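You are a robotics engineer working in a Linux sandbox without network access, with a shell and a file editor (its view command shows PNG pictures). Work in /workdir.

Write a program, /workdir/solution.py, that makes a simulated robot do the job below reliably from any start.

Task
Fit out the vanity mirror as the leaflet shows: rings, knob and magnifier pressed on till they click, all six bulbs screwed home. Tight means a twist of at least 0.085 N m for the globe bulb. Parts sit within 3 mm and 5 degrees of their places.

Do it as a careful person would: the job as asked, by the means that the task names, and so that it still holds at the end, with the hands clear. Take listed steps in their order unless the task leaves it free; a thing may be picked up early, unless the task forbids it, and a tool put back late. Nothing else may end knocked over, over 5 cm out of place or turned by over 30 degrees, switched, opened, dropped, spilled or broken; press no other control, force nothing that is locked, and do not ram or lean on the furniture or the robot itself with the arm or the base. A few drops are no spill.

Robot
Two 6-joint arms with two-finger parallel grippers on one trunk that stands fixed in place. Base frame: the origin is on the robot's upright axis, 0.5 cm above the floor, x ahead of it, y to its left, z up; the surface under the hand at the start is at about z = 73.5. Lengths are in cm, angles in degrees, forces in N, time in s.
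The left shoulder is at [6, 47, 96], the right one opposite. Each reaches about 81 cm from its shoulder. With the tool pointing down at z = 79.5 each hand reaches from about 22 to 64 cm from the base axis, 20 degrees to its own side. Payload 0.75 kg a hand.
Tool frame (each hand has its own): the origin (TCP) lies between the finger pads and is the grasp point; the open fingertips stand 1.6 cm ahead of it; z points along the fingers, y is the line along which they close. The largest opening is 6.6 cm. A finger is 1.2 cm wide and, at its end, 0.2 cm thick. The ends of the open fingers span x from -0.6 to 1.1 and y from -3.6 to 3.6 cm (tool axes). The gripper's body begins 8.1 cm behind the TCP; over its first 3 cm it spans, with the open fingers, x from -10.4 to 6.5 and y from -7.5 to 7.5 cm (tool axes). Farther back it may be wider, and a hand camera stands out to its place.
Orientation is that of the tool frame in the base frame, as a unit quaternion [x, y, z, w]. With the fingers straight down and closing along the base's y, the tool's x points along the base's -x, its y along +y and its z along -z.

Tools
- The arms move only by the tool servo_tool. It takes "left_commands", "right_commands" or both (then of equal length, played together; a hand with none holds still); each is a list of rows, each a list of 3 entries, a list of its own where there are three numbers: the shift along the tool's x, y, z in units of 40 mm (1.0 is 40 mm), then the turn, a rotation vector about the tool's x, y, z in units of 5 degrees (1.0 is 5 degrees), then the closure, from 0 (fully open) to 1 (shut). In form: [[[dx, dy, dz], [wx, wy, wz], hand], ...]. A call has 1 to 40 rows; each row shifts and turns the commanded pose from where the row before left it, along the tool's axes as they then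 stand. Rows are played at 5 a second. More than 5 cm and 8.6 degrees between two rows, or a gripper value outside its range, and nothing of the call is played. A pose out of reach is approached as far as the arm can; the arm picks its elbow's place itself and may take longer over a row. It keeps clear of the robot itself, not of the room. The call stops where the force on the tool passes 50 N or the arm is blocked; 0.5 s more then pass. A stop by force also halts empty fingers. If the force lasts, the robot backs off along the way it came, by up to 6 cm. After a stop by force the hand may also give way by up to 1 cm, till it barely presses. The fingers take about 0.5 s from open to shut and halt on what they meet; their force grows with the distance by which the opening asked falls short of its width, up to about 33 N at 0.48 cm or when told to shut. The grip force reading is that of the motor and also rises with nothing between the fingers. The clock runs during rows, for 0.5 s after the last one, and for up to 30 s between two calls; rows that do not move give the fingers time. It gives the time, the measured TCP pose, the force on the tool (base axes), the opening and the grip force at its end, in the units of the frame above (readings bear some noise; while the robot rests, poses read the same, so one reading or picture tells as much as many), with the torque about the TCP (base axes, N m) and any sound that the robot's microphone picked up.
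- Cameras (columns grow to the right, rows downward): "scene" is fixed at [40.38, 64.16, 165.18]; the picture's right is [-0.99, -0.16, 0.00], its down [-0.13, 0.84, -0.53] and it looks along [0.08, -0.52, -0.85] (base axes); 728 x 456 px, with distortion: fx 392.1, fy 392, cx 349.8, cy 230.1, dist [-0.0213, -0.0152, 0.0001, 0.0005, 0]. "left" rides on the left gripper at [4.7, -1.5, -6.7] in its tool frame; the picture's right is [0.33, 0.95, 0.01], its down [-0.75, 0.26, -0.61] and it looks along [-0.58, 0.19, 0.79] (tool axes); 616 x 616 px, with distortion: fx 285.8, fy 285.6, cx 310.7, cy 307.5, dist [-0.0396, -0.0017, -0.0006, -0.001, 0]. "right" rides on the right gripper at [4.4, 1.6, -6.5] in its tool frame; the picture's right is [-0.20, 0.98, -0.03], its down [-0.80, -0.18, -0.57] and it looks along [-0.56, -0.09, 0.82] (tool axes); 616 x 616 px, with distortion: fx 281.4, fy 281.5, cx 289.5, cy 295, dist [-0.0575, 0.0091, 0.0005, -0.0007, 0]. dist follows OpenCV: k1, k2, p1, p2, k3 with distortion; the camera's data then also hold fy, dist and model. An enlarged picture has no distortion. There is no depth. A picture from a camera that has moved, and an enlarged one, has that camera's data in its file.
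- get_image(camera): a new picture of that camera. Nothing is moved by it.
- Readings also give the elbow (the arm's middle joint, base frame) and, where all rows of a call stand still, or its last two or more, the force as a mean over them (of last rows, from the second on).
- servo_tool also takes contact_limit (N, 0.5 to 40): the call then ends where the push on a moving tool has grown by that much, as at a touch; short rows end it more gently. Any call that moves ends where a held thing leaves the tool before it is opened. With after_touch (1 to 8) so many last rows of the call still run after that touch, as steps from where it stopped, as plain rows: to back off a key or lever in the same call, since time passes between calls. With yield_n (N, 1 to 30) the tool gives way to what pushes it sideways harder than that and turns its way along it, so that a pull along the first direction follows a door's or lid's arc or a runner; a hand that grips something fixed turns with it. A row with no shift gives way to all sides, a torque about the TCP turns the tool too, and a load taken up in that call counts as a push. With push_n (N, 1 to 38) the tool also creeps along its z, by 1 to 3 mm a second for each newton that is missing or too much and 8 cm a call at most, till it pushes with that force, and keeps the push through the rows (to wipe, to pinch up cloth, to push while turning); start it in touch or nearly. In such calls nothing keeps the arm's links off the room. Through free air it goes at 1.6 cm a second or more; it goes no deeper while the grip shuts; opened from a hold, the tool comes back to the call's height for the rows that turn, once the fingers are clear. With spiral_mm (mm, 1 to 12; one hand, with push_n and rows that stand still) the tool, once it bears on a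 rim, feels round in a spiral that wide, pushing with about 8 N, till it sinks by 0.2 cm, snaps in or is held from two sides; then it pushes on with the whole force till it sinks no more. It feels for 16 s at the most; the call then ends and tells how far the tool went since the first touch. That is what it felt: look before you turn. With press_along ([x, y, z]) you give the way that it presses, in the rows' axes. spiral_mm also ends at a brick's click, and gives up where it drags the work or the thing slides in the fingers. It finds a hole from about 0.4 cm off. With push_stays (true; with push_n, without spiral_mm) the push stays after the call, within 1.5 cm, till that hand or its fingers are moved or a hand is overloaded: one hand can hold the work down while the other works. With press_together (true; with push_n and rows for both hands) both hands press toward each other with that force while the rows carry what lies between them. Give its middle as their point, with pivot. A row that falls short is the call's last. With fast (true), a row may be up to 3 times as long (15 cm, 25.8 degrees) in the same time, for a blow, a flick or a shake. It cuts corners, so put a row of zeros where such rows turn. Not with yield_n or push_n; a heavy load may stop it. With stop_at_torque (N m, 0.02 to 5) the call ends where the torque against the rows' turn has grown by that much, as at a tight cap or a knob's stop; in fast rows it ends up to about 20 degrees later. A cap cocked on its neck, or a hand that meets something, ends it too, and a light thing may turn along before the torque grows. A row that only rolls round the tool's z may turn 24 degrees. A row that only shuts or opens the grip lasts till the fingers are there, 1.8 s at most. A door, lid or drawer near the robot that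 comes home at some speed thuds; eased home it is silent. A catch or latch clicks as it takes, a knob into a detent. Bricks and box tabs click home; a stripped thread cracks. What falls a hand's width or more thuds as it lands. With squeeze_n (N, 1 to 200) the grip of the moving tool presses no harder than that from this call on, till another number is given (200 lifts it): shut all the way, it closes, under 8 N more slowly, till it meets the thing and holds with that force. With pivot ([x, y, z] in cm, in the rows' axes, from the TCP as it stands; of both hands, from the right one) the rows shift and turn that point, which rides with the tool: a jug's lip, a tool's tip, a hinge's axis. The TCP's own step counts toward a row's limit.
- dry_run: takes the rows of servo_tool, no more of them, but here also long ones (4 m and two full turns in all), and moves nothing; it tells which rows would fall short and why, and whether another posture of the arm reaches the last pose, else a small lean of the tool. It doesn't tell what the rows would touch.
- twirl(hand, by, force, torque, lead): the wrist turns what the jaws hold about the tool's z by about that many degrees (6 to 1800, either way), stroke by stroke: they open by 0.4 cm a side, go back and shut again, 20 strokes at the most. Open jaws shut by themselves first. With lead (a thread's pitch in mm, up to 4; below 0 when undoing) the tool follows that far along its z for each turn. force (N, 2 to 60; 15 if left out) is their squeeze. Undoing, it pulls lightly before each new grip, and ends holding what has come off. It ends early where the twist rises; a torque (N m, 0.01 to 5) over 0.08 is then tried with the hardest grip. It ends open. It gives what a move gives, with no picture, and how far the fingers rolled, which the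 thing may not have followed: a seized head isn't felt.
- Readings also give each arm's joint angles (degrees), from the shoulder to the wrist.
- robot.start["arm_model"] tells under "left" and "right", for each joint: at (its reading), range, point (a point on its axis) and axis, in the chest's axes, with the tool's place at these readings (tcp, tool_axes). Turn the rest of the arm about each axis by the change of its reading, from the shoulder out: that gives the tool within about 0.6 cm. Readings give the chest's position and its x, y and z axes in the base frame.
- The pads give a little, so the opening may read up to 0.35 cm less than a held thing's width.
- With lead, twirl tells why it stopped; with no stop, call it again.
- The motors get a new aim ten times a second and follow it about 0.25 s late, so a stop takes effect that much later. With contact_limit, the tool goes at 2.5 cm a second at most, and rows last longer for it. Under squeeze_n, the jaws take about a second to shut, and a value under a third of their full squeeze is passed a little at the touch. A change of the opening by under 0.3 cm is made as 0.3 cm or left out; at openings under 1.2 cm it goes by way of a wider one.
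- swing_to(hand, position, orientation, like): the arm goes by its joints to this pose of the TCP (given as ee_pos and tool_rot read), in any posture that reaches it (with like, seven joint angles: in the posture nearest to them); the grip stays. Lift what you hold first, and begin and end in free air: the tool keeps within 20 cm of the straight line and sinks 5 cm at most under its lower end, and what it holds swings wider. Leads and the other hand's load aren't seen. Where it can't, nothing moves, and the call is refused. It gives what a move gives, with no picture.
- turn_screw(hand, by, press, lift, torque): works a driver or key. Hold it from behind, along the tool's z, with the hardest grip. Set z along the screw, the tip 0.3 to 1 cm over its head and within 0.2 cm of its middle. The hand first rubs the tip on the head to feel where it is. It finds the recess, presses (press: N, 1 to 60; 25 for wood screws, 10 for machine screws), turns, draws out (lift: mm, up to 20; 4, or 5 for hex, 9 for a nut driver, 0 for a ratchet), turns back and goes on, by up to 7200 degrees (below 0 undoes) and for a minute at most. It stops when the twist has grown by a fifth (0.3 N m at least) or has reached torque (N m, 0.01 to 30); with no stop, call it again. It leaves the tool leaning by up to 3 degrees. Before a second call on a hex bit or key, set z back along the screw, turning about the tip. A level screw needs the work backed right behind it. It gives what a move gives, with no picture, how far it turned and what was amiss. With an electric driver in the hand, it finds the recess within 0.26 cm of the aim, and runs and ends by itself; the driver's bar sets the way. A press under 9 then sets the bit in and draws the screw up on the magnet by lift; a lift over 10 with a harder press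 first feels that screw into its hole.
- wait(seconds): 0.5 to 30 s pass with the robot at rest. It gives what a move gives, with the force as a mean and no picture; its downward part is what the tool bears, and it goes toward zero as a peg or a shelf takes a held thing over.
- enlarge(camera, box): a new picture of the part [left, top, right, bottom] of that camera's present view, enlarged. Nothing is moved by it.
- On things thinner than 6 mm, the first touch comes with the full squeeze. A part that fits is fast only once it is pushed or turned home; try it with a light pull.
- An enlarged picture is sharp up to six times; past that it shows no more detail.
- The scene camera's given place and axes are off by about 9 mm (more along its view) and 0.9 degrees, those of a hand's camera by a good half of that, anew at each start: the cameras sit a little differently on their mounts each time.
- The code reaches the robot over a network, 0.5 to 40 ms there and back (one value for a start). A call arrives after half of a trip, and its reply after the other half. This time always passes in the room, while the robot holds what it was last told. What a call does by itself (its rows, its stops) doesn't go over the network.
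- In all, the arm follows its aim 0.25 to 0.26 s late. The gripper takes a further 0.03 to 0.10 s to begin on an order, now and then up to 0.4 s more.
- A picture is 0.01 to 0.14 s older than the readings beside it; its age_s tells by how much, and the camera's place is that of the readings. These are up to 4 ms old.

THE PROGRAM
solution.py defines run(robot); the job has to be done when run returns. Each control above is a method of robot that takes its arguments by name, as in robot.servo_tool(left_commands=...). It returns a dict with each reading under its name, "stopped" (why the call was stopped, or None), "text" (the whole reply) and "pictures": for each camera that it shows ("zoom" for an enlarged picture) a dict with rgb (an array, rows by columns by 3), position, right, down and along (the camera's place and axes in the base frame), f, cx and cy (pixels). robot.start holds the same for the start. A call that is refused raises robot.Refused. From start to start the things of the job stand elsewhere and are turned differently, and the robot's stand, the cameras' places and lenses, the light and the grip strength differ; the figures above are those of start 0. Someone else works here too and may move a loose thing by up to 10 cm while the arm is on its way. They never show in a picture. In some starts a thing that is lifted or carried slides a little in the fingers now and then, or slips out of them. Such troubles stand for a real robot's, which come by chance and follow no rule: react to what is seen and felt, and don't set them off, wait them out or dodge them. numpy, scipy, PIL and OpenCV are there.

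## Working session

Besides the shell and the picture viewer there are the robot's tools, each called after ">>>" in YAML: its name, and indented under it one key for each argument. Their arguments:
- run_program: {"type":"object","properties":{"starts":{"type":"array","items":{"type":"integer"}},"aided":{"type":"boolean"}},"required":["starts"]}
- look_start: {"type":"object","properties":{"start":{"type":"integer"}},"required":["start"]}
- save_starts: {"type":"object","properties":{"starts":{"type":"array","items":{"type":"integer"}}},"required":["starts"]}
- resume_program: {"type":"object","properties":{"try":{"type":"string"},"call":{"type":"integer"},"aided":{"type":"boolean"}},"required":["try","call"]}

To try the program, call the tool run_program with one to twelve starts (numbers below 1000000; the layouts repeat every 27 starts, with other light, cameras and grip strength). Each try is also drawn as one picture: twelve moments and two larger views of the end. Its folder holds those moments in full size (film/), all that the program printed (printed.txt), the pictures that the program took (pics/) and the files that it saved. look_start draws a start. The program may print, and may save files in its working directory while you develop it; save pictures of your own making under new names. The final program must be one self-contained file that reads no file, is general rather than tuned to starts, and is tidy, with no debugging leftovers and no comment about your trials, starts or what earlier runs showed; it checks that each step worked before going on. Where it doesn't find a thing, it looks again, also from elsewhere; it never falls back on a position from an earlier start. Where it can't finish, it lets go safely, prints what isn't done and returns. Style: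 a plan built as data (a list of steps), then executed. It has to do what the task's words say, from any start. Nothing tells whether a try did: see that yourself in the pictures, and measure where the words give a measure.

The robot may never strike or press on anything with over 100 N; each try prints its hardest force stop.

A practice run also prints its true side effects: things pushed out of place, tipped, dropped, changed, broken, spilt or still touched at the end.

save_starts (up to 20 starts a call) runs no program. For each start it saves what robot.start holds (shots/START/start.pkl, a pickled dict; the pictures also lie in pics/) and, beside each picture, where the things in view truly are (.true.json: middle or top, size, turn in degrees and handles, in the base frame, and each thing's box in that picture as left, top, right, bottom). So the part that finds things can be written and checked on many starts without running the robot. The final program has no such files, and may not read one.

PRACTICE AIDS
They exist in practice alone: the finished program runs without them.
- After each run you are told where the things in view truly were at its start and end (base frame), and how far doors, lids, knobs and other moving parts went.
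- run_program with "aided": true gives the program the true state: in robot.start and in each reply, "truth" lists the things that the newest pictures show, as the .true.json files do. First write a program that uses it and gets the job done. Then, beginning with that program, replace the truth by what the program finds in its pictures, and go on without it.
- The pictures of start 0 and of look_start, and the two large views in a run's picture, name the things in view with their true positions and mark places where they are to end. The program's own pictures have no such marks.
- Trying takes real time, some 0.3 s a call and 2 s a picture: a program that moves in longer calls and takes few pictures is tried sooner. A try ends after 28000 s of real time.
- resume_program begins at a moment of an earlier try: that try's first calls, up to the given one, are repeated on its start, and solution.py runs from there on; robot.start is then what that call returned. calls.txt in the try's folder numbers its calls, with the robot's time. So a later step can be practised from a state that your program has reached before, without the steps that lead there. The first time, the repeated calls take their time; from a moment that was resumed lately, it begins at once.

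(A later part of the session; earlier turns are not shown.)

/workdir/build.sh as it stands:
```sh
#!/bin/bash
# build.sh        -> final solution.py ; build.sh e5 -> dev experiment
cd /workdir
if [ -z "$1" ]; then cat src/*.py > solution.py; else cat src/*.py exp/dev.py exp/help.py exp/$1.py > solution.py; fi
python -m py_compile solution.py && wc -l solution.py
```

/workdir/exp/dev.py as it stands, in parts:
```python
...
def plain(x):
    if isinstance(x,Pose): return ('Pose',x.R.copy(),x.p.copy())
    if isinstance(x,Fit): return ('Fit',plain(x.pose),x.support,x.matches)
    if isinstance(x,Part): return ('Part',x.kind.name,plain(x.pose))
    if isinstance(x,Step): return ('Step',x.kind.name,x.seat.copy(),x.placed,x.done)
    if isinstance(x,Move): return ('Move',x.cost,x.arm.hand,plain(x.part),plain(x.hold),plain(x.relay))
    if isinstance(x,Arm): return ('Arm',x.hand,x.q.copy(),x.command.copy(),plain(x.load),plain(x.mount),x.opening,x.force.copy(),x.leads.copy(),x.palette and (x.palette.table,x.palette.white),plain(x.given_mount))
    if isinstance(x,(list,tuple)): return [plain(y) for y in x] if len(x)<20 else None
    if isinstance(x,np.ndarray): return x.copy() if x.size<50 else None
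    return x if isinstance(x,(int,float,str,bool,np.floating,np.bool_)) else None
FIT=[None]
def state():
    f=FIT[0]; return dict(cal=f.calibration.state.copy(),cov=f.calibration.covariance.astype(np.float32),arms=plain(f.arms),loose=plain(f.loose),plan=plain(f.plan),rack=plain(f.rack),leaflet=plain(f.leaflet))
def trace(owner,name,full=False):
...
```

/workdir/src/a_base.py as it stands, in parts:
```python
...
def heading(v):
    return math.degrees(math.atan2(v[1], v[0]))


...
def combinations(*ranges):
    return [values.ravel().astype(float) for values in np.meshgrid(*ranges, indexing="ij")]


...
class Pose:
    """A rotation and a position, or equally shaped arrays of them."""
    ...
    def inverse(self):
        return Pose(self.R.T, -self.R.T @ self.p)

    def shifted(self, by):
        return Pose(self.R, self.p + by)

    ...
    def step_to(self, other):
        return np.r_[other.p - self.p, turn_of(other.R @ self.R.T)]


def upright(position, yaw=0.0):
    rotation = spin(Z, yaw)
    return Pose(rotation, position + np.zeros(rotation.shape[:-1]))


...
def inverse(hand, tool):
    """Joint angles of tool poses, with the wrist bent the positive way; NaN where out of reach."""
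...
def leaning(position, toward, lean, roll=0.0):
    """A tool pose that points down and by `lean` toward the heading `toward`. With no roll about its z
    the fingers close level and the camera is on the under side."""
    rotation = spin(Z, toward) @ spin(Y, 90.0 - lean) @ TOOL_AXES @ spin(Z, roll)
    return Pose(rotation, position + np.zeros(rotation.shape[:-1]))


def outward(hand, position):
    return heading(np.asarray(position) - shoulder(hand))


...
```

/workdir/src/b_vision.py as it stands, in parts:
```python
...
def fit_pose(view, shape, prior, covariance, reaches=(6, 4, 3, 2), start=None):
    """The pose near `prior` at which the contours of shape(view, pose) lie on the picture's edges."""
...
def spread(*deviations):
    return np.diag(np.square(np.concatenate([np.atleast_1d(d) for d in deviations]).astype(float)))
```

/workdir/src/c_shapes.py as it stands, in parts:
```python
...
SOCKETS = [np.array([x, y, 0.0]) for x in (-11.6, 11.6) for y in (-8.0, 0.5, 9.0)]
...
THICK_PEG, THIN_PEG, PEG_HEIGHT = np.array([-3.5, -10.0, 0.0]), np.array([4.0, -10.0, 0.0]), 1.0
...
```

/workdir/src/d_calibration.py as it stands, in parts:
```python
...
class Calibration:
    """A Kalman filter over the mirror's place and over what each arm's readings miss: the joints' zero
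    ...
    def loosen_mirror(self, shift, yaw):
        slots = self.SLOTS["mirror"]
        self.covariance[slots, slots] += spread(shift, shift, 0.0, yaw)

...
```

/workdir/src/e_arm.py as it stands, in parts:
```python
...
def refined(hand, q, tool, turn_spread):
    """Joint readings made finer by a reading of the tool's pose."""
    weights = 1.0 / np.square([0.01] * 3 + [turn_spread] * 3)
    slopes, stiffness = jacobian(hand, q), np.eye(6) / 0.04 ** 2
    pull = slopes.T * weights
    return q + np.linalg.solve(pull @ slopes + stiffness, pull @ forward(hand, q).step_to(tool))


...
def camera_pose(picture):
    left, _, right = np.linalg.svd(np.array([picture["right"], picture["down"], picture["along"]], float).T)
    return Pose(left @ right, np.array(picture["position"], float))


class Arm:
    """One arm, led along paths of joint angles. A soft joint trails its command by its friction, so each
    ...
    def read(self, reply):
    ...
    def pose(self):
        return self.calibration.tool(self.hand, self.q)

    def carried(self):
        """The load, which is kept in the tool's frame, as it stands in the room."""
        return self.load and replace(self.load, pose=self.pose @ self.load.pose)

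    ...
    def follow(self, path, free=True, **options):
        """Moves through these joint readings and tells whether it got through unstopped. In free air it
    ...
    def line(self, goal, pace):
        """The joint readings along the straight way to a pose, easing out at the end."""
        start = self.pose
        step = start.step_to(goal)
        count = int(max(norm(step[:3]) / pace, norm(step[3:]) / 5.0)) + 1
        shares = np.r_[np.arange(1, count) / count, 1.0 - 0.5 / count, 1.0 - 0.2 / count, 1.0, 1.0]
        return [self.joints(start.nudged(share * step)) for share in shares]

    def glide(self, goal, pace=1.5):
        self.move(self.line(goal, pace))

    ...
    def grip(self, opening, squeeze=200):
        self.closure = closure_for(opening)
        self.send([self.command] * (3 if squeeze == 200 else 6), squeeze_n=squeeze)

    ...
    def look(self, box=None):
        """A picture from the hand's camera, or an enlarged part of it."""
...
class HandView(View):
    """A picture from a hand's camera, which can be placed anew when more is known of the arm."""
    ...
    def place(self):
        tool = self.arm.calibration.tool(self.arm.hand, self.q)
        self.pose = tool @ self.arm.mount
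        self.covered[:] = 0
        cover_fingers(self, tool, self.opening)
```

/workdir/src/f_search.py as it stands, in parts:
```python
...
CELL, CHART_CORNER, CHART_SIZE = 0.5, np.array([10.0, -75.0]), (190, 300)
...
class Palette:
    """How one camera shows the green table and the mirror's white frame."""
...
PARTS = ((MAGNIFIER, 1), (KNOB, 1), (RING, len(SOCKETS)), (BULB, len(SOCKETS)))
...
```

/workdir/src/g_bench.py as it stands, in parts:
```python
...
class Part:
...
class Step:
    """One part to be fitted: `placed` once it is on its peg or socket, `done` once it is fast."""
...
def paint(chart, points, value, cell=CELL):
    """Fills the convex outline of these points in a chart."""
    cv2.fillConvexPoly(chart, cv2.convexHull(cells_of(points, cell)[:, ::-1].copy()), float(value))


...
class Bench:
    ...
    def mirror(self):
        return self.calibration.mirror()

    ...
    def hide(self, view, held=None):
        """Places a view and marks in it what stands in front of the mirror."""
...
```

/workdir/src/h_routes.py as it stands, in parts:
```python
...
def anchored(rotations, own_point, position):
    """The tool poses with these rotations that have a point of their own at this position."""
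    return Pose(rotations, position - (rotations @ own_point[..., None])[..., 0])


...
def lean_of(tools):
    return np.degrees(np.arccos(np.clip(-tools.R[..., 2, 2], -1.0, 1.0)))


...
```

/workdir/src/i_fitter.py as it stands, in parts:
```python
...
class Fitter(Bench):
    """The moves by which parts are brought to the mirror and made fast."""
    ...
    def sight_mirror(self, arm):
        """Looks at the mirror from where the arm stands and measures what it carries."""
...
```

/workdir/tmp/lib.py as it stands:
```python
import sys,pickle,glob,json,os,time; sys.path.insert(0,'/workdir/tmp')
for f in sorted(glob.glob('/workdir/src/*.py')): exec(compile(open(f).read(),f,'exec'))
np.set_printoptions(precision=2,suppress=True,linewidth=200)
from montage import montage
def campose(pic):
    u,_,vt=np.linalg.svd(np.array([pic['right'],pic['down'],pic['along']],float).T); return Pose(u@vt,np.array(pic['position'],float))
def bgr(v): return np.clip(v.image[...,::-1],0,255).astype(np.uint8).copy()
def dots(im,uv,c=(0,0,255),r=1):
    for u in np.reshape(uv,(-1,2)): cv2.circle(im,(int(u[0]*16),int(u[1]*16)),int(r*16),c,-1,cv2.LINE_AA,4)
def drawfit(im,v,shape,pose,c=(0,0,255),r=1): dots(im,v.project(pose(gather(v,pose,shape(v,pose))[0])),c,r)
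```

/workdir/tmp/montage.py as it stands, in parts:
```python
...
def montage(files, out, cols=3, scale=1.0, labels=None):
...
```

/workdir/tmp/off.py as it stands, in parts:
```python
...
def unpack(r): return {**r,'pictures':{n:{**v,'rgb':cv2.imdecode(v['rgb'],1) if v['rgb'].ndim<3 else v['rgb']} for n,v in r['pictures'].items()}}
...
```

```bash
cd /workdir && cat > tmp/an.py <<'EOF'
exec(open('/workdir/tmp/off.py').read())
def P_(t): return t and Pose(t[1],t[2])
KINDS={k.name:k for k,_ in PARTS}
def part_(t): return t and Part(KINDS[t[1]],P_(t[2]))
def seat_(s): return next(x for x in SOCKETS+[THIN_PEG,THICK_PEG] if np.allclose(x,s))
class Log:
    def __init__(s,run):
        d=run if '/' in run else (glob.glob(f'/workdir/runs/{run}')+sorted(glob.glob(f'/workdir/runs/{run}*')))[0]; s.dir=d
        s.L=pickle.load(open(d+'/log.pkl','rb')); s.calls={e['n']:e for e in s.L if e['call'] not in('note','start')}
    def notes(s,tag): return [(i,e) for i,e in enumerate(s.L) if e.get('tag')==tag]
    def bench(s,st):
        B=Fitter.__new__(Fitter); B.calibration=Calibration(); B.calibration.state=st['cal'].copy(); B.calibration.covariance=st['cov'].astype(float); B.arms=[]
        for t in st['arms']:
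            a=Arm.__new__(Arm); a.calibration=B.calibration; a.hand,a.q,a.command,a.load,a.mount,a.opening,a.force,a.leads=t[1],t[2],t[3],part_(t[4]),P_(t[5]),t[6],t[7],t[8]; a.given_mount=P_(t[10])
            a.palette=Palette.__new__(Palette); a.palette.table,a.palette.white=t[9] or (None,None); B.arms.append(a)
        B.loose=[part_(t) for t in st['loose'] or []]; B.plan=[Step(KINDS[t[1]],seat_(t[2]),t[3],t[4]) for t in st['plan'] or []]; B.rack=P_(st['rack']); B.leaflet=P_(st['leaflet']); return B
    def view(s,B,n):
        e=s.calls[n]; hand=e['kw']['camera']; a=[x for x in B.arms if x.hand==hand][0]; pic=list(unpack(e['r'])['pictures'].values())[0]
        r=next(s.calls[k]['r'] for k in range(n,0,-1) if hand+'_ee_pos' in s.calls[k]['r']); a.clicks=0; a.read(r)
        a.q=refined(hand,a.q,camera_pose(pic)@a.given_mount.inverse(),.02); v=HandView(pic,a); v.place(); v.truth=e['r'].get('truth'); return v
    def lastpic(s,n): return next(k for k in range(n,0,-1) if s.calls[k]['call'] in('get_image','enlarge'))
    def nextpic(s,n): return next(k for k in range(n+1,10**4) if s.calls[k]['call'] in('get_image','enlarge'))
    def show(s,lo=0,hi=1e9,fits=False):
        depth=0
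        for e in s.L:
            if e['call']=='start' or not lo<=e['n']<=hi: continue
            if e['call']!='note':
                r=e['r']
                if r.get('stopped') or r.get('heard'): print('     ',e['n'],r.get('stopped'),r.get('heard'))
                continue
            t=e['tag']; a=e.get('args'); R=e.get('result')
            if t[0]=='!': print(e['n'],t,e['error'][:50]) if t[1:] not in('carry_out','pick','put_on') else 0
            elif t=='>carry_out': print(e['n'],'==',a[1][1],a[1][2][:2],'t',round(e['t']))
            elif t=='<best_move': print(e['n'],'move',f'{R[1]:.1f}',R[2],R[3][2][2],'lean',round(float(lean_of(P_(R[3][2])@P_(R[4])))),'relay' if R[5] else '',R[5][2] if R[5] else '')
            elif t=='<fit_pose': last=R; fits and print('      fit',f'{R[2]:.2f}',R[3])
            elif t=='<locate': print(e['n'],' locate',f'{last[2]:.2f}',P_(a[2][2]).step_to(P_(R)))
            elif t=='>measure_load': before=part_(a[1][4])
            elif t=='<measure_load': print(e['n'],' load',f'{last[2]:.2f}',last[3],before.pose.step_to(part_(a[1][4]).pose),f'w{a[1][6]:.2f}')
            elif t=='>follow_mirror': m0=e['state']['cal'][44:]; k0=0
            elif t=='<follow_mirror' and lo<e['n']: print(e['n'],' mirror',R,f'{last[2]:.2f}',last[3],e['state']['cal'][44:]-m0)
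            elif t in('<bulb_height','<tighten'): print(e['n'],' ',t[1:],round(R,3),f'{last[2]:.2f}')
            elif t=='<screwing_pose': print(e['n'],' screw',R[0][1],'lean',round(math.degrees(math.acos(-R[1][2,2]))),R[2])
            elif t in('>press','>put_on','>lay_down','>recover'): print(e['n'],' ',t[1:])
if __name__=='__main__' and len(sys.argv)>1 and 'NOSHOW' not in globals():
    G=Log(sys.argv[1]); G.show(*map(int,sys.argv[2:4]))
EOF
python tmp/an.py 019 48 200 | grep -v "^.* mirror True .*zzz"
```

```text
49  mirror True 0.92 268 [ 0.   -0.01 -0.05  0.  ]
50 == knob [  4. -10.] t 77
50 move 1.1 right [ 56.   -37.    73.55] lean 15  
55  locate 0.90 [ 0.1   0.37 -0.06  0.    0.    0.  ]
60  load 0.95 55 [-0.03 -0.    0.   -0.01 -0.1   0.03] w2.50
60   put_on
65  mirror True 1.00 49 [0. 0. 0. 0.]
65  load 0.93 51 [-0.01  0.    0.   -0.07 -0.18 -0.01] w2.50
67  mirror False 1.00 36 [0. 0. 0. 0.]
67  load 0.95 50 [ 0.   -0.    0.    0.08  0.21  0.02] w2.50
67 !sight_mirror the mirror is not where it was
67   recover
67   lay_down
72  load 0.97 56 [ 0.   -0.   -0.    0.02  0.01  0.02] w2.50
115  mirror True 0.99 223 [-0.04 -0.    0.   -0.06]
115  mirror True 1.00 300 [ 0.04 -0.   -0.    0.06]
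115  mirror True 1.00 285 [ 0. -0. -0. -0.]
115  mirror True 1.00 227 [0.01 0.02 0.   0.01]
115  mirror True 0.98 294 [ 0.    0.   -0.01  0.01]
115  mirror True 0.97 251 [-0.01 -0.01 -0.02 -0.01]
115 == magnifier [ -3.5 -10. ] t 170
115 move 2.6 right [ 64.5  -22.5   73.53] lean 38  
120  locate 0.84 [-0.17  0.2   0.11  0.    0.    0.  ]
125  load 0.66 58 [ 0.02  0.02  0.03  0.07 -0.2  -0.1 ] w5.26
125   put_on
130  mirror True 0.92 78 [-0.   -0.01 -0.   -0.  ]
130  load 0.62 55 [ 0.01  0.   -0.01 -0.04  0.2   0.05] w5.26
132  mirror False 0.64 35 [0. 0. 0. 0.]
132  load 0.75 64 [-0.01 -0.01  0.02  0.1  -0.29 -0.13] w5.26
132 !sight_mirror the mirror is not where it was
132   recover
132   lay_down
136  mirror True 0.74 82 [ 0.   -0.01  0.    0.01]
136  load 0.65 58 [ 0.    0.   -0.01  0.04  0.07 -0.04] w5.26
178  mirror True 0.99 223 [ 0.   -0.01 -0.   -0.02]
178  mirror True 1.00 302 [-0.03  0.02  0.    0.02]
178  mirror True 1.00 292 [ 0.01  0.    0.   -0.  ]
178  mirror True 1.00 226 [ 0.   -0.01  0.    0.  ]
178  mirror True 0.99 297 [ 0.01  0.   -0.01  0.01]
178  mirror True 0.97 251 [-0.   -0.01 -0.01 -0.01]
178 == ring [11.6  9. ] t 254
178 move 56.9 right [ 40.   -32.    73.52] lean 0 relay [ 46.   -15.    73.52]
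183  locate 0.95 [-0.04 -0.22  0.06  0.    0.    0.  ]
188  load 0.96 106 [ 0.02  0.01 -0.02 -0.19  1.28  0.05] w3.55
188   lay_down
193  mirror True 0.90 134 [ 0.01 -0.01 -0.03  0.  ]
193  load 1.00 109 [-0.02 -0.    0.01 -0.06 -0.66  0.02] w3.55
196 move 57.5 right [ 46.   -36.    73.52] lean 30 relay [50.89  3.82 76.08]
```

```bash
cd /workdir && python tmp/an.py 019 196 520 | awk '!(/mirror True/ && $1==p){print} {p=$1}' | cut -c1-110 | tail -n +1 | awk 'NR<14 || $1>300'; cat > tmp/v1.py <<'EOF'
NOSHOW=1
exec(open('/workdir/tmp/an.py').read())
# draw mirror + load model over pictures:  v1.py run n n n
G=Log(sys.argv[1]); ims=[]
for n in map(int,sys.argv[2:]):
    st=[e for e in G.L if e['call']=='note' and e.get('state') and e['n']==n]; st=st[min(1,len(st)-1)] if st else next(e for e in G.L if e['call']=='note' and e.get('state') and e['n']>=n)
    B=G.bench(st['state']); v=G.view(B,n); B.hide(v,v.arm.carried()); im=bgr(v); drawfit(im,v,B.mirror_contours,B.mirror); v.place()
    if v.arm.load: drawfit(im,v,v.arm.load.kind.contours,v.arm.carried().pose,(255,0,0))
    for p in B.loose: drawfit(im,v,p.kind.contours,p.pose,(255,0,255))
    ims.append(im)
montage(ims,'tmp/m0.png',3 if len(ims)>4 else 2,.75 if len(ims)>4 else 1,sys.argv[2:])
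EOF
python tmp/v1.py 019 65 67 130 132
```

```text
196 move 57.5 right [ 46.   -36.    73.52] lean 30 relay [50.89  3.82 76.08]
202  locate 0.96 [ 0.22 -0.17  0.01  0.    0.    0.  ]
207  load 0.93 104 [ 0.   -0.    0.04 -0.12 -0.15  0.07] w3.58
207   lay_down
212  mirror True 0.87 145 [-0.01  0.    0.    0.03]
212  load 0.97 107 [ 0.01 -0.   -0.    0.04  0.2  -0.04] w3.58
215 move 61.5 right [ 43.5  -25.5   73.52] lean 0 relay [ 49.   -36.    73.49]
220  mirror True 0.92 132 [ 0.01  0.01 -0.   -0.01]
220  locate 0.96 [ 0.13  0.03 -0.03  0.    0.    0.  ]
225  load 0.96 108 [-0.11  0.02 -0.08 -0.09  1.08 -0.  ] w3.65
225   lay_down
229  load 0.98 110 [ 0.    0.   -0.    0.09  0.07 -0.03] w3.65
232 move 59.3 right [ 46.1  -15.03  73.48] lean 0 relay [ 43.   -24.    73.49]
302  mirror True 0.75 147 [-0.    0.01  0.01  0.06]
302  load 0.99 111 [-0.    0.    0.   -0.12  0.02 -0.01] w3.53
305 move 56.9 right [ 40.14 -29.9   73.51] lean 0 relay [ 46.   -15.    73.51]
311  mirror True 0.87 124 [0.02 0.02 0.   0.04]
311  locate 0.96 [ -0.     0.03   0.02   0.     0.   -30.  ]
316  load 0.95 106 [ 0.04  0.01 -0.01 -0.14  0.71 -0.01] w3.60
316   lay_down
320  mirror True 0.85 153 [-0.   -0.01  0.   -0.07]
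320  load 0.98 108 [-0.01  0.   -0.    0.01 -0.18 -0.  ] w3.60
323   recover
363  mirror True 0.99 222 [-0.05 -0.03 -0.   -0.05]
363 == ring [-11.6  -8. ] t 516
363 move 0.9 left [51.    3.5  76.11] lean 10  
368  mirror True 0.93 155 [-0.01  0.01  0.01  0.02]
368 !locate the ring is no longer where it was
368   recover
407  mirror True 0.98 221 [-0.01 -0.01 -0.   -0.06]
407 == bulb [11.6  9. ] t 576
407 move 8.7 left [46.54 48.46 75.42] lean 20  
412  locate 0.93 [0.09 0.02 0.01 1.52 0.79 0.31]
417  load 0.82 72 [ 0.03  0.    0.04  0.5  -0.25  0.02] w3.67
417   put_on
422  mirror False 1.00 11 [0. 0. 0. 0.]
422  load 0.79 59 [-0.01  0.02  0.06  0.14 -1.45 -0.56] w3.67
422 !sight_mirror the mirror is not where it was
422   recover
422   lay_down
427  load 0.85 70 [ 0.01 -0.02 -0.06  0.09  1.43  0.72] w3.67
470  mirror True 0.99 223 [-0.03 -0.01 -0.   -0.04]
470 == bulb [-11.6  -8. ] t 665
470 move 3.5 left [53.71 44.02 75.44] lean 38  
475  locate 0.90 [-0.01 -0.02  0.05  5.7  -2.3   2.72]
480  load 0.92 75 [ 0.04 -0.01  0.04  0.37 -0.19 -0.01] w3.62
480   put_on
485  mirror True 1.00 88 [-0.   -0.   -0.01  0.01]
485  load 0.79 67 [-0.01  0.01 -0.    0.18  0.21 -0.09] w3.62
487  mirror True 1.00 137 [ 0. -0. -0. -0.]
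487  load 0.91 74 [ 0.   -0.    0.01 -0.05  0.15 -0.08] w3.62
490  mirror True 0.98 133 [-0.   -0.03 -0.    0.  ]
490  load 0.82 59 [ 0.02 -0.01 -0.01  0.13 -0.79  0.06] w3.62
492  screw left lean 0 [np.float64(-168.0), np.float64(168.0)]
498  mirror True 1.00 189 [ 0.02  0.02  0.   -0.  ]
498   bulb_height 5.354 0.96
508  mirror True 1.00 190 [-0.15  0.31  0.    0.34]
508   bulb_height 4.866 0.98
      512 stopped in row 35 (left hand): the held thing left the tool; the commanded pose is now the measured 
512 !screw the left arm was stopped: stopped in row 35 (left 
512   recover
      513 stopped in row 6 (left hand): the arm was blocked; the commanded pose is now the measured one None
513 !travel the left arm was stopped: stopped in row 6 (left h
513 !recover the left arm was stopped: stopped in row 6 (left h
      514 stopped in row 6 (left hand): the arm was blocked; the commanded pose is now the measured one None
514 !travel the left arm was stopped: stopped in row 6 (left h
```

View /workdir/tmp/m0.png

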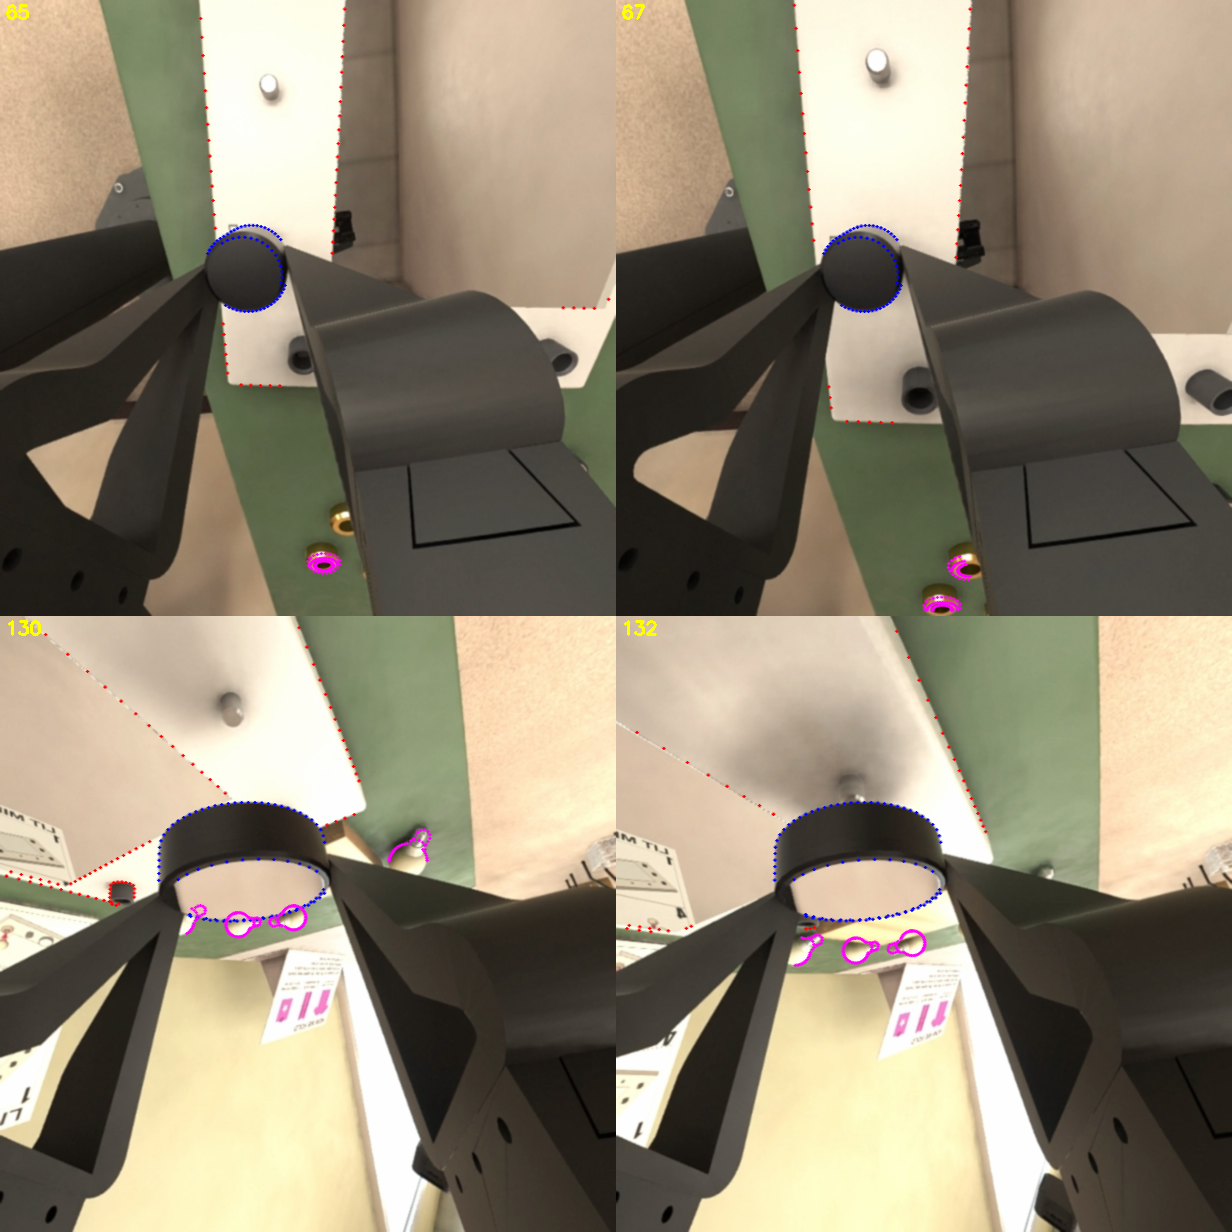

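```bash
cd /workdir && cat > tmp/v2.py <<'EOF'
NOSHOW=1
exec(open('/workdir/tmp/an.py').read())
G=Log('019')
for i,e in G.notes('<take_stock'):
    s=e['state']; L=P_(s['leaflet']); print(e['n'],L and (L.p,round(heading(L.R[:,0]))),[(t[1][0],t[2][2][:2]) for t in s['loose'] if t[1]!='bulb'])
for n in range(487,514):
    e=G.calls[n]; r=e['r']
    if 'left_ee_pos' in r: print(n,len(e['kw'].get('left_commands',[])),r['t'],r['left_ee_pos'],r['left_joint angles'][6],r['left_wrist_force'],r['left_torque'][2],r['left_grip_width'],r['left_grip_force'])
print([ (round(x[1][2]*5),round(x[2],2)) for x in G.calls[512]['kw']['left_commands']])
EOF
python tmp/v2.py; python tmp/v1.py 019 368 422 485 487 490 508
```

```text
50 (array([77.  , -1.  , 73.55]), -12) [('m', array([ 64.5, -22. ])), ('k', array([ 56., -37.])), ('r', array([ 53.5, -21. ])), ('r', array([ 58. , -17.5])), ('r', array([ 56., -27.])), ('r', array([ 43.5, -25.5])), ('r', array([ 40. , -32.5])), ('r', array([ 46., -36.]))]
115 (array([77.  , -1.  , 73.53]), -12) [('m', array([ 64.5, -22.5])), ('k', array([ 58., -42.])), ('r', array([ 58. , -17.5])), ('r', array([ 53.5, -21. ])), ('r', array([ 56., -27.])), ('r', array([ 43.5, -25.5])), ('r', array([ 40., -32.])), ('r', array([ 46., -36.]))]
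178 (array([77.  , -1.  , 73.52]), -12) [('m', array([72., 38.])), ('k', array([ 58., -42.])), ('r', array([ 58. , -17.5])), ('r', array([ 53.5, -21. ])), ('r', array([ 56., -27.])), ('r', array([ 43.5, -25.5])), ('r', array([ 40., -32.])), ('r', array([ 46., -36.]))]
363 (array([77.  , -1.  , 73.51]), -12) [('m', array([72., 38.])), ('k', array([ 58., -42.])), ('r', array([ 58. , -17.5])), ('r', array([ 53.5, -21. ])), ('r', array([ 56., -27.])), ('r', array([ 46., -15.])), ('r', array([ 49., -36.])), ('r', array([51. ,  3.5]))]
407 (array([77.  , -0.5 , 73.52]), -12) [('m', array([72., 38.])), ('k', array([ 58., -42.])), ('r', array([ 58. , -17.5])), ('r', array([ 53.5, -21. ])), ('r', array([ 56., -27.])), ('r', array([ 46., -15.])), ('r', array([ 49., -36.])), ('r', array([51.,  4.]))]
470 (array([77.  , -0.5 , 73.51]), -12) [('m', array([71.5, 37.5])), ('k', array([ 58., -42.])), ('r', array([ 58. , -17.5])), ('r', array([ 53.5, -21. ])), ('r', array([ 46., -15.])), ('r', array([ 56., -27.])), ('r', array([ 49., -36.])), ('r', array([50.5,  4. ]))]
488 6 698.8 [47.17, 20.14, 81.75] 127.3 [0.6, -1.0, 2.4] 0.07 3.62 12.3
489 4 700.1 [47.16, 20.13, 81.59] 127.6 [1.0, -1.9, 2.2] 0.05 3.62 13.3
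491 3 701.4 [47.12, 20.2, 81.33] 127.6 [-2.4, 1.5, 2.6] 0.0 5.23 0.1
492 7 703.4 [46.67, 18.33, 85.37] 125.7 [-1.0, 0.5, -2.4] -0.03 5.23 0.0
493 3 704.8 [46.61, 18.27, 85.47] 125.2 [-1.2, 0.8, -2.6] -0.04 6.6 0.0
494 5 706.4 [46.6, 18.26, 89.89] 121.9 [0.3, 0.3, -3.3] -0.02 6.6 0.1
495 22 711.3 [47.3, 19.69, 90.64] 0.8 [6.8, -4.6, -0.1] 0.01 6.6 0.0
496 0 712.0 [47.31, 19.71, 90.65] 0.6 [7.1, -4.1, -0.1] 0.0 6.6 0.1
497 5 713.6 [47.3, 19.55, 87.42] 0.1 [1.3, -0.7, 1.8] -0.02 6.6 0.1
499 3 715.0 [47.21, 19.61, 87.2] 0.1 [2.5, -1.2, 2.7] 0.0 5.21 0.0
500 9 717.4 [47.31, 19.87, 81.98] 0.2 [1.6, -0.5, 3.1] -0.02 5.21 0.1
501 31 725.5 [46.98, 19.83, 81.48] -163.9 [-1.2, 0.2, 1.4] 0.06 3.55 3.6
502 40 735.9 [47.0, 20.01, 81.21] -164.0 [-3.2, 1.9, 0.2] 0.08 3.58 7.7
503 1 736.7 [47.0, 20.01, 81.21] -164.3 [-5.0, 1.7, 0.3] 0.0 3.58 7.6
504 11 739.4 [47.04, 19.99, 81.21] 0.0 [-1.7, 0.8, -0.5] -0.02 5.16 0.1
505 3 740.5 [47.04, 19.99, 81.21] 0.0 [-1.7, 1.7, -0.1] -0.03 5.16 0.0
506 8 742.7 [47.2, 19.77, 87.37] 0.5 [1.3, -0.6, -3.8] -0.01 5.16 0.1
507 3 744.0 [47.2, 19.78, 87.38] 0.6 [-0.5, 0.0, -3.2] -0.01 6.58 0.0
509 3 745.5 [47.21, 19.78, 87.38] 0.7 [-0.4, 0.7, -2.7] 0.01 5.16 0.1
510 9 747.8 [47.12, 20.04, 81.6] 0.1 [1.6, -1.2, 2.7] 0.0 5.16 0.0
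511 27 755.1 [46.79, 20.01, 81.13] -140.7 [-2.9, 0.3, 0.3] 0.02 3.72 4.1
512 35 765.0 [47.2, 20.43, 80.94] -140.5 [0.6, -1.5, -3.8] 0.03 3.22 4.6
513 8 766.6 [46.24, 20.98, 82.47] -140.4 [-0.7, 2.9, -3.5] 0.03 3.22 3.7
[(0, 0.22), (0, 0.22), (-22, 0.22), (-22, 0.22), (-22, 0.22), (-22, 0.22), (-22, 0.22), (-22, 0.22), (-22, 0.22), (-22, 0.22), (-22, 0.22), (-22, 0.22), (-22, 0.22), (-22, 0.22), (-22, 0.22), (0, 0.22), (0, 1.0), (0, 1.0), (0, 1.0), (0, 1.0), (0, 1.0), (22, 1.0), (22, 1.0), (22, 1.0), (22, 1.0), (22, 1.0), (22, 1.0), (22, 1.0), (22, 1.0), (22, 1.0), (22, 1.0), (22, 1.0), (22, 1.0), (22, 1.0), (0, 1.0)]
```

View /workdir/tmp/m0.png

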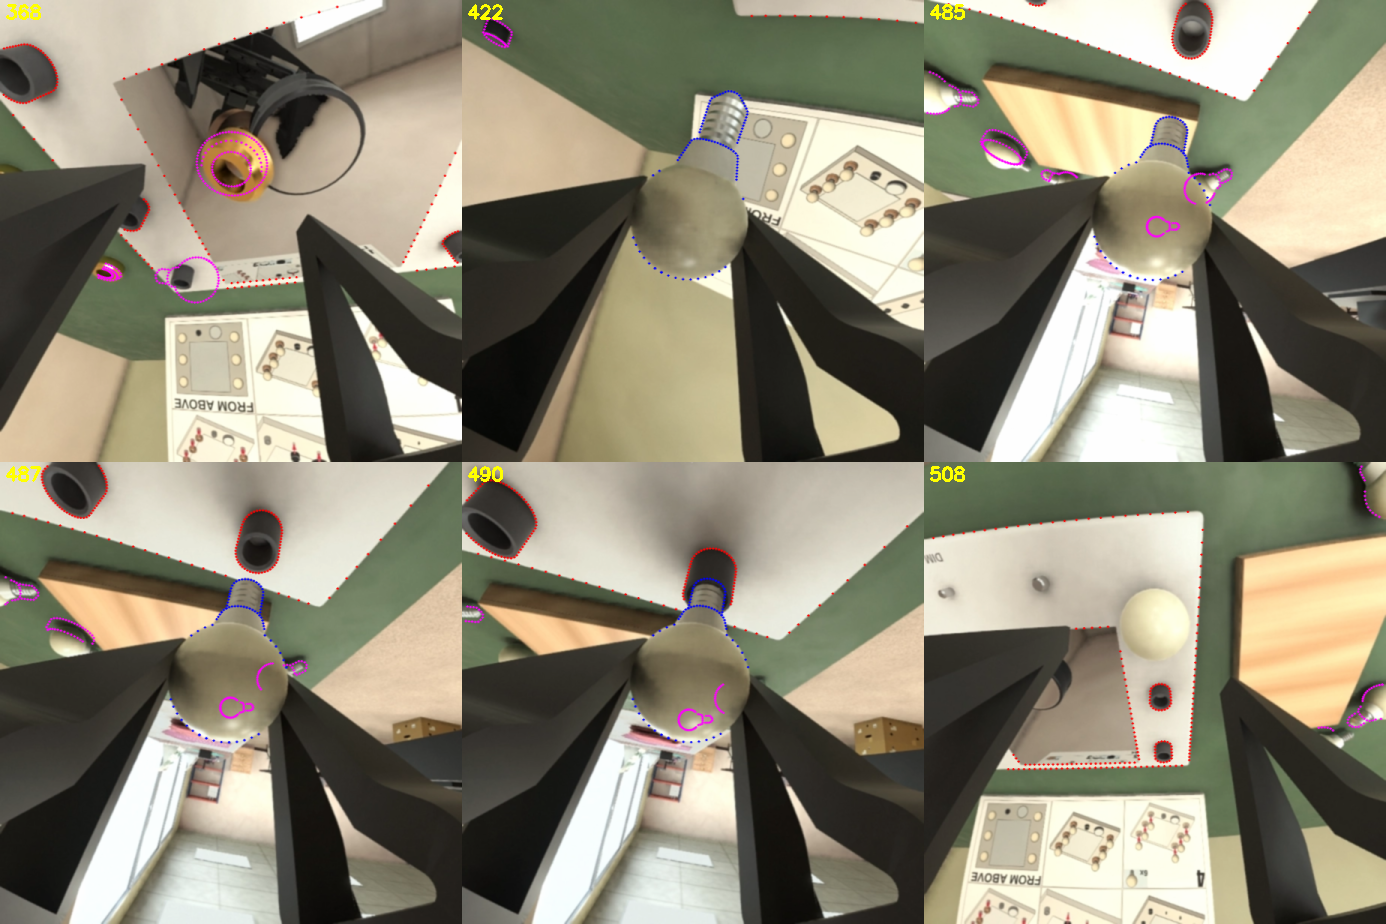

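```bash
cd /workdir && python - <<'EOF'
p='exp/dev.py'; s=open(p).read()
s=s.replace("plain(x.given_mount))","plain(x.given_mount),x.way.copy(),x.closure)")
s=s.replace("rack=plain(f.rack),","on_table=f.on_table is not None and np.packbits(f.on_table),rack=plain(f.rack),")
open(p,'w').write(s)
EOF
cat > exp/help.py <<'EOF'
def P_(t): return t and Pose(t[1],t[2])
KINDS={k.name:k for k,_ in PARTS}
def part_(t): return t and Part(KINDS[t[1]],P_(t[2]))
def seat_(s): return next(x for x in SOCKETS+[THIN_PEG,THICK_PEG] if np.allclose(x,s))
def rebuild(st):
    B=Fitter.__new__(Fitter); B.calibration=Calibration(); B.calibration.state=st['cal'].copy(); B.calibration.covariance=st['cov'].astype(float); B.arms=[]
    for t in st['arms']:
        a=Arm.__new__(Arm); a.calibration=B.calibration; a.hand,a.q,a.command,a.load,a.mount,a.opening,a.force,a.leads=t[1],t[2],t[3],part_(t[4]),P_(t[5]),t[6],t[7],t[8]; a.given_mount=P_(t[10])
        a.way,a.closure=t[11:13] if len(t)>11 else (-np.ones(6),0.); a.clicks=0; a.stopped=None
        a.palette=Palette.__new__(Palette); a.palette.table,a.palette.white=t[9] or (None,None); B.arms.append(a)
    B.loose=[part_(t) for t in st['loose'] or []]; B.plan=[Step(KINDS[t[1]],seat_(t[2]),t[3],t[4]) for t in st['plan'] or []]; B.rack=P_(st['rack']); B.leaflet=P_(st['leaflet'])
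    if st.get('on_table') is None: B.on_table=np.zeros(CHART_SIZE,np.uint8); paint(B.on_table,np.transpose(combinations((30,80),(-52,52))),1)
    elif st['on_table'] is not False: B.on_table=np.unpackbits(st['on_table'])[:CHART_SIZE[0]*CHART_SIZE[1]].reshape(CHART_SIZE)
    return B
def revive(robot,run,n):
    L=pickle.load(open(f'/workdir/runs/{run}/log.pkl','rb')); B=rebuild([e for e in L if e.get('state') and e['n']==n][-1]['state']); FIT[0]=B
    for a in B.arms: a.robot=robot
    robot.n=n; return B
EOF
python - <<'EOF'
p='/workdir/tmp/an.py'; s=open(p).read()
a=s.index("def P_(t)"); b=s.index("class Log:")
s=s[:a]+"exec(open('/workdir/exp/help.py').read())\n"+s[b:]
a=s.index("    def bench(s,st):"); b=s.index("    def view(s,B,n):")
s=s[:a]+"    def bench(s,st): return rebuild(st)\n"+s[b:]
open(p,'w').write(s)
EOF
cat > exp/e14.py <<'EOF'
def main(robot):
    f=revive(robot,'019_start0',498); a=f.arms[0]; S=f.mirror(SOCKETS[0])+Z*5.4; R=leaning(S,outward('left',S),0).R
    for z in (0.6,-0.2,-0.9):
        for x in (-0.9,-0.6,-0.3,0,0.35,0.7,1.1,1.5):
            S=f.mirror(SOCKETS[0])+Z*5.4; G=anchored(R,np.array([x,0,z]),S)
            a.glide(G.shifted(Z*2.5)); a.follow(a.line(G,1),free=False); a.grip(0,4); w=a.opening; v=a.look()
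            fit=fit_pose(v,globe_contours,upright(S),spread([.3]*3,[.1]*3),(12,8,5,3,2,2)); print(x,z,w,a.pose.inverse()(S),a.pose.inverse()(fit.pose.p),round(fit.support,2))
            a.grip(5.6); a.glide(a.pose.shifted(Z*2))
        f.calibration.loosen_mirror(.2,.5); a.glide(a.pose.shifted(Z*4)); f.sight_mirror(a)
EOF
./build.sh e14; sed -n 495,499p runs/019_start0/calls.txt | cut -c1-120
```

```text
1919 solution.py
495 711.3 s servo_tool
496 712.0 s swing_to
497 713.6 s servo_tool
498 713.6 s get_image
499 715.0 s servo_tool
```

>>> resume_program:
  try: "019_start0"
  call: 498

```text
start 0: the program ran to its end; ended at 942 s after 150 calls; force stops 0; side effects: none; picture: runs/020_start0/film.png
truly, at the start (base frame, cm): vanity mirror middle [52.8, 6.6, 75.6], turned -102.0 degrees; trim ring middle [57.7, -17.8, 74.1], turned -90.0 degrees; trim ring middle [45.6, -36.5, 74.1], turned -11.0 degrees; trim ring middle [43.1, -25.7, 74.1], turned 157.0 degrees; trim ring middle [53.0, -21.4, 74.1], turned -124.0 degrees; trim ring middle [39.3, -32.5, 74.1], turned -60.0 degrees; trim ring middle [55.7, -27.3, 74.1], turned -63.0 degrees; globe bulb middle [72.1, 27.9, 75.0], turned 75.0 degrees; globe bulb middle [53.3, 42.5, 75.0], turned 165.0 degrees; globe bulb middle [64.2, 41.4, 75.7], turned -163.0 degrees; globe bulb middle [70.6, 37.9, 75.1], turned 17.0 degrees; globe bulb middle [46.0, 49.2, 75.1], turned 26.0 degrees; globe bulb middle [42.7, 36.5, 75.0], turned 148.0 degrees; dimmer knob middle [55.4, -37.0, 74.3], turned 28.0 degrees; magnifying mirror middle [63.7, -22.7, 74.2], turned 172.0 degrees; bulb rack middle [55.9, 32.2, 74.5], turned 86.0 degrees
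truly, at the end (base frame, cm): vanity mirror middle [52.8, 6.6, 75.6], turned -102.0 degrees; trim ring middle [57.7, -17.8, 74.1], turned -90.0 degrees; trim ring middle [48.5, -36.2, 74.1], turned 126.0 degrees; trim ring middle [53.0, -21.4, 74.1], turned -124.0 degrees; trim ring middle [45.6, -15.3, 74.1], turned 119.0 degrees; trim ring middle [55.7, -27.3, 74.1], turned -63.0 degrees; globe bulb middle [72.1, 27.9, 75.0], turned 75.0 degrees; globe bulb middle [47.3, 19.6, 80.2], turned 166.0 degrees; globe bulb middle [64.2, 41.4, 75.7], turned -163.0 degrees; globe bulb middle [70.6, 37.9, 75.1], turned 17.0 degrees; globe bulb middle [47.8, 53.7, 75.1], turned 89.0 degrees; globe bulb middle [42.7, 36.5, 75.0], turned 148.0 degrees; dimmer knob middle [57.3, -42.4, 74.3], turned 28.0 degrees; bulb rack middle [55.9, 32.2, 74.5], turned 86.0 degrees; leaflet middle [86.3, -2.8, 86.7], turned -102.0 degrees
-0.9 0.6 3.48 [-0.93 -0.01  0.49] [-0.9   0.01  0.51] 0.86
-0.6 0.6 3.65 [-0.62 -0.03  0.42] [-0.59 -0.    0.43] 0.94
-0.3 0.6 3.79 [-0.32 -0.02  0.6 ] [-0.29 -0.    0.6 ] 0.91
0 0.6 3.82 [-0.06 -0.02  0.46] [-0.03 -0.    0.47] 0.94
0.35 0.6 3.84 [ 0.28 -0.01  0.53] [ 0.3  -0.    0.56] 0.94
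0.7 0.6 3.79 [ 0.52 -0.01  0.46] [ 0.56 -0.01  0.46] 0.89
1.1 0.6 3.79 [ 1.03 -0.02  0.5 ] [ 1.06 -0.01  0.48] 0.92
1.5 0.6 3.55 [ 1.46 -0.02  0.54] [ 1.5  -0.01  0.53] 0.93
-0.9 -0.2 3.38 [-1.02 -0.02 -0.43] [-1.01 -0.   -0.41] 0.91
-0.6 -0.2 3.53 [-0.68 -0.01 -0.38] [-0.67  0.   -0.37] 0.97
-0.3 -0.2 3.55 [-0.43 -0.02 -0.35] [-0.42  0.   -0.35] 0.83
0 -0.2 3.55 [-0.14 -0.03 -0.4 ] [-0.14  0.01 -0.39] 0.93
0.35 -0.2 3.55 [ 0.31 -0.02 -0.29] [ 0.32  0.   -0.28] 0.97
0.7 -0.2 3.58 [ 0.71 -0.02 -0.27] [ 0.72 -0.01 -0.27] 0.94
1.1 -0.2 3.58 [ 1.14 -0.03 -0.24] [ 1.16 -0.01 -0.24] 0.94
1.5 -0.2 3.41 [ 1.46 -0.03 -0.39] [ 1.46 -0.   -0.4 ] 0.94
-0.9 -0.9 3.41 [-1.01  0.01 -1.  ] [-0.98  0.01 -0.99] 0.91
-0.6 -0.9 3.36 [-0.72  0.   -1.08] [-0.69  0.   -1.07] 0.9
-0.3 -0.9 3.38 [-0.42 -0.   -0.98] [-0.39  0.   -0.98] 1.0
0 -0.9 3.38 [-0.09 -0.01 -0.99] [-0.05 -0.   -0.98] 1.0
0.35 -0.9 3.26 [ 0.29  0.   -1.1 ] [ 0.32 -0.01 -1.08] 0.92
0.7 -0.9 3.36 [ 0.65  0.   -1.05] [ 0.67 -0.01 -1.03] 0.93
1.1 -0.9 3.41 [ 1.06 -0.02 -0.96] [ 1.09 -0.01 -0.95] 0.94
1.5 -0.9 3.34 [ 1.49 -0.   -0.94] [ 1.52  0.   -0.95] 0.91
calls 648 pics 27 t 942 cpu 3
```

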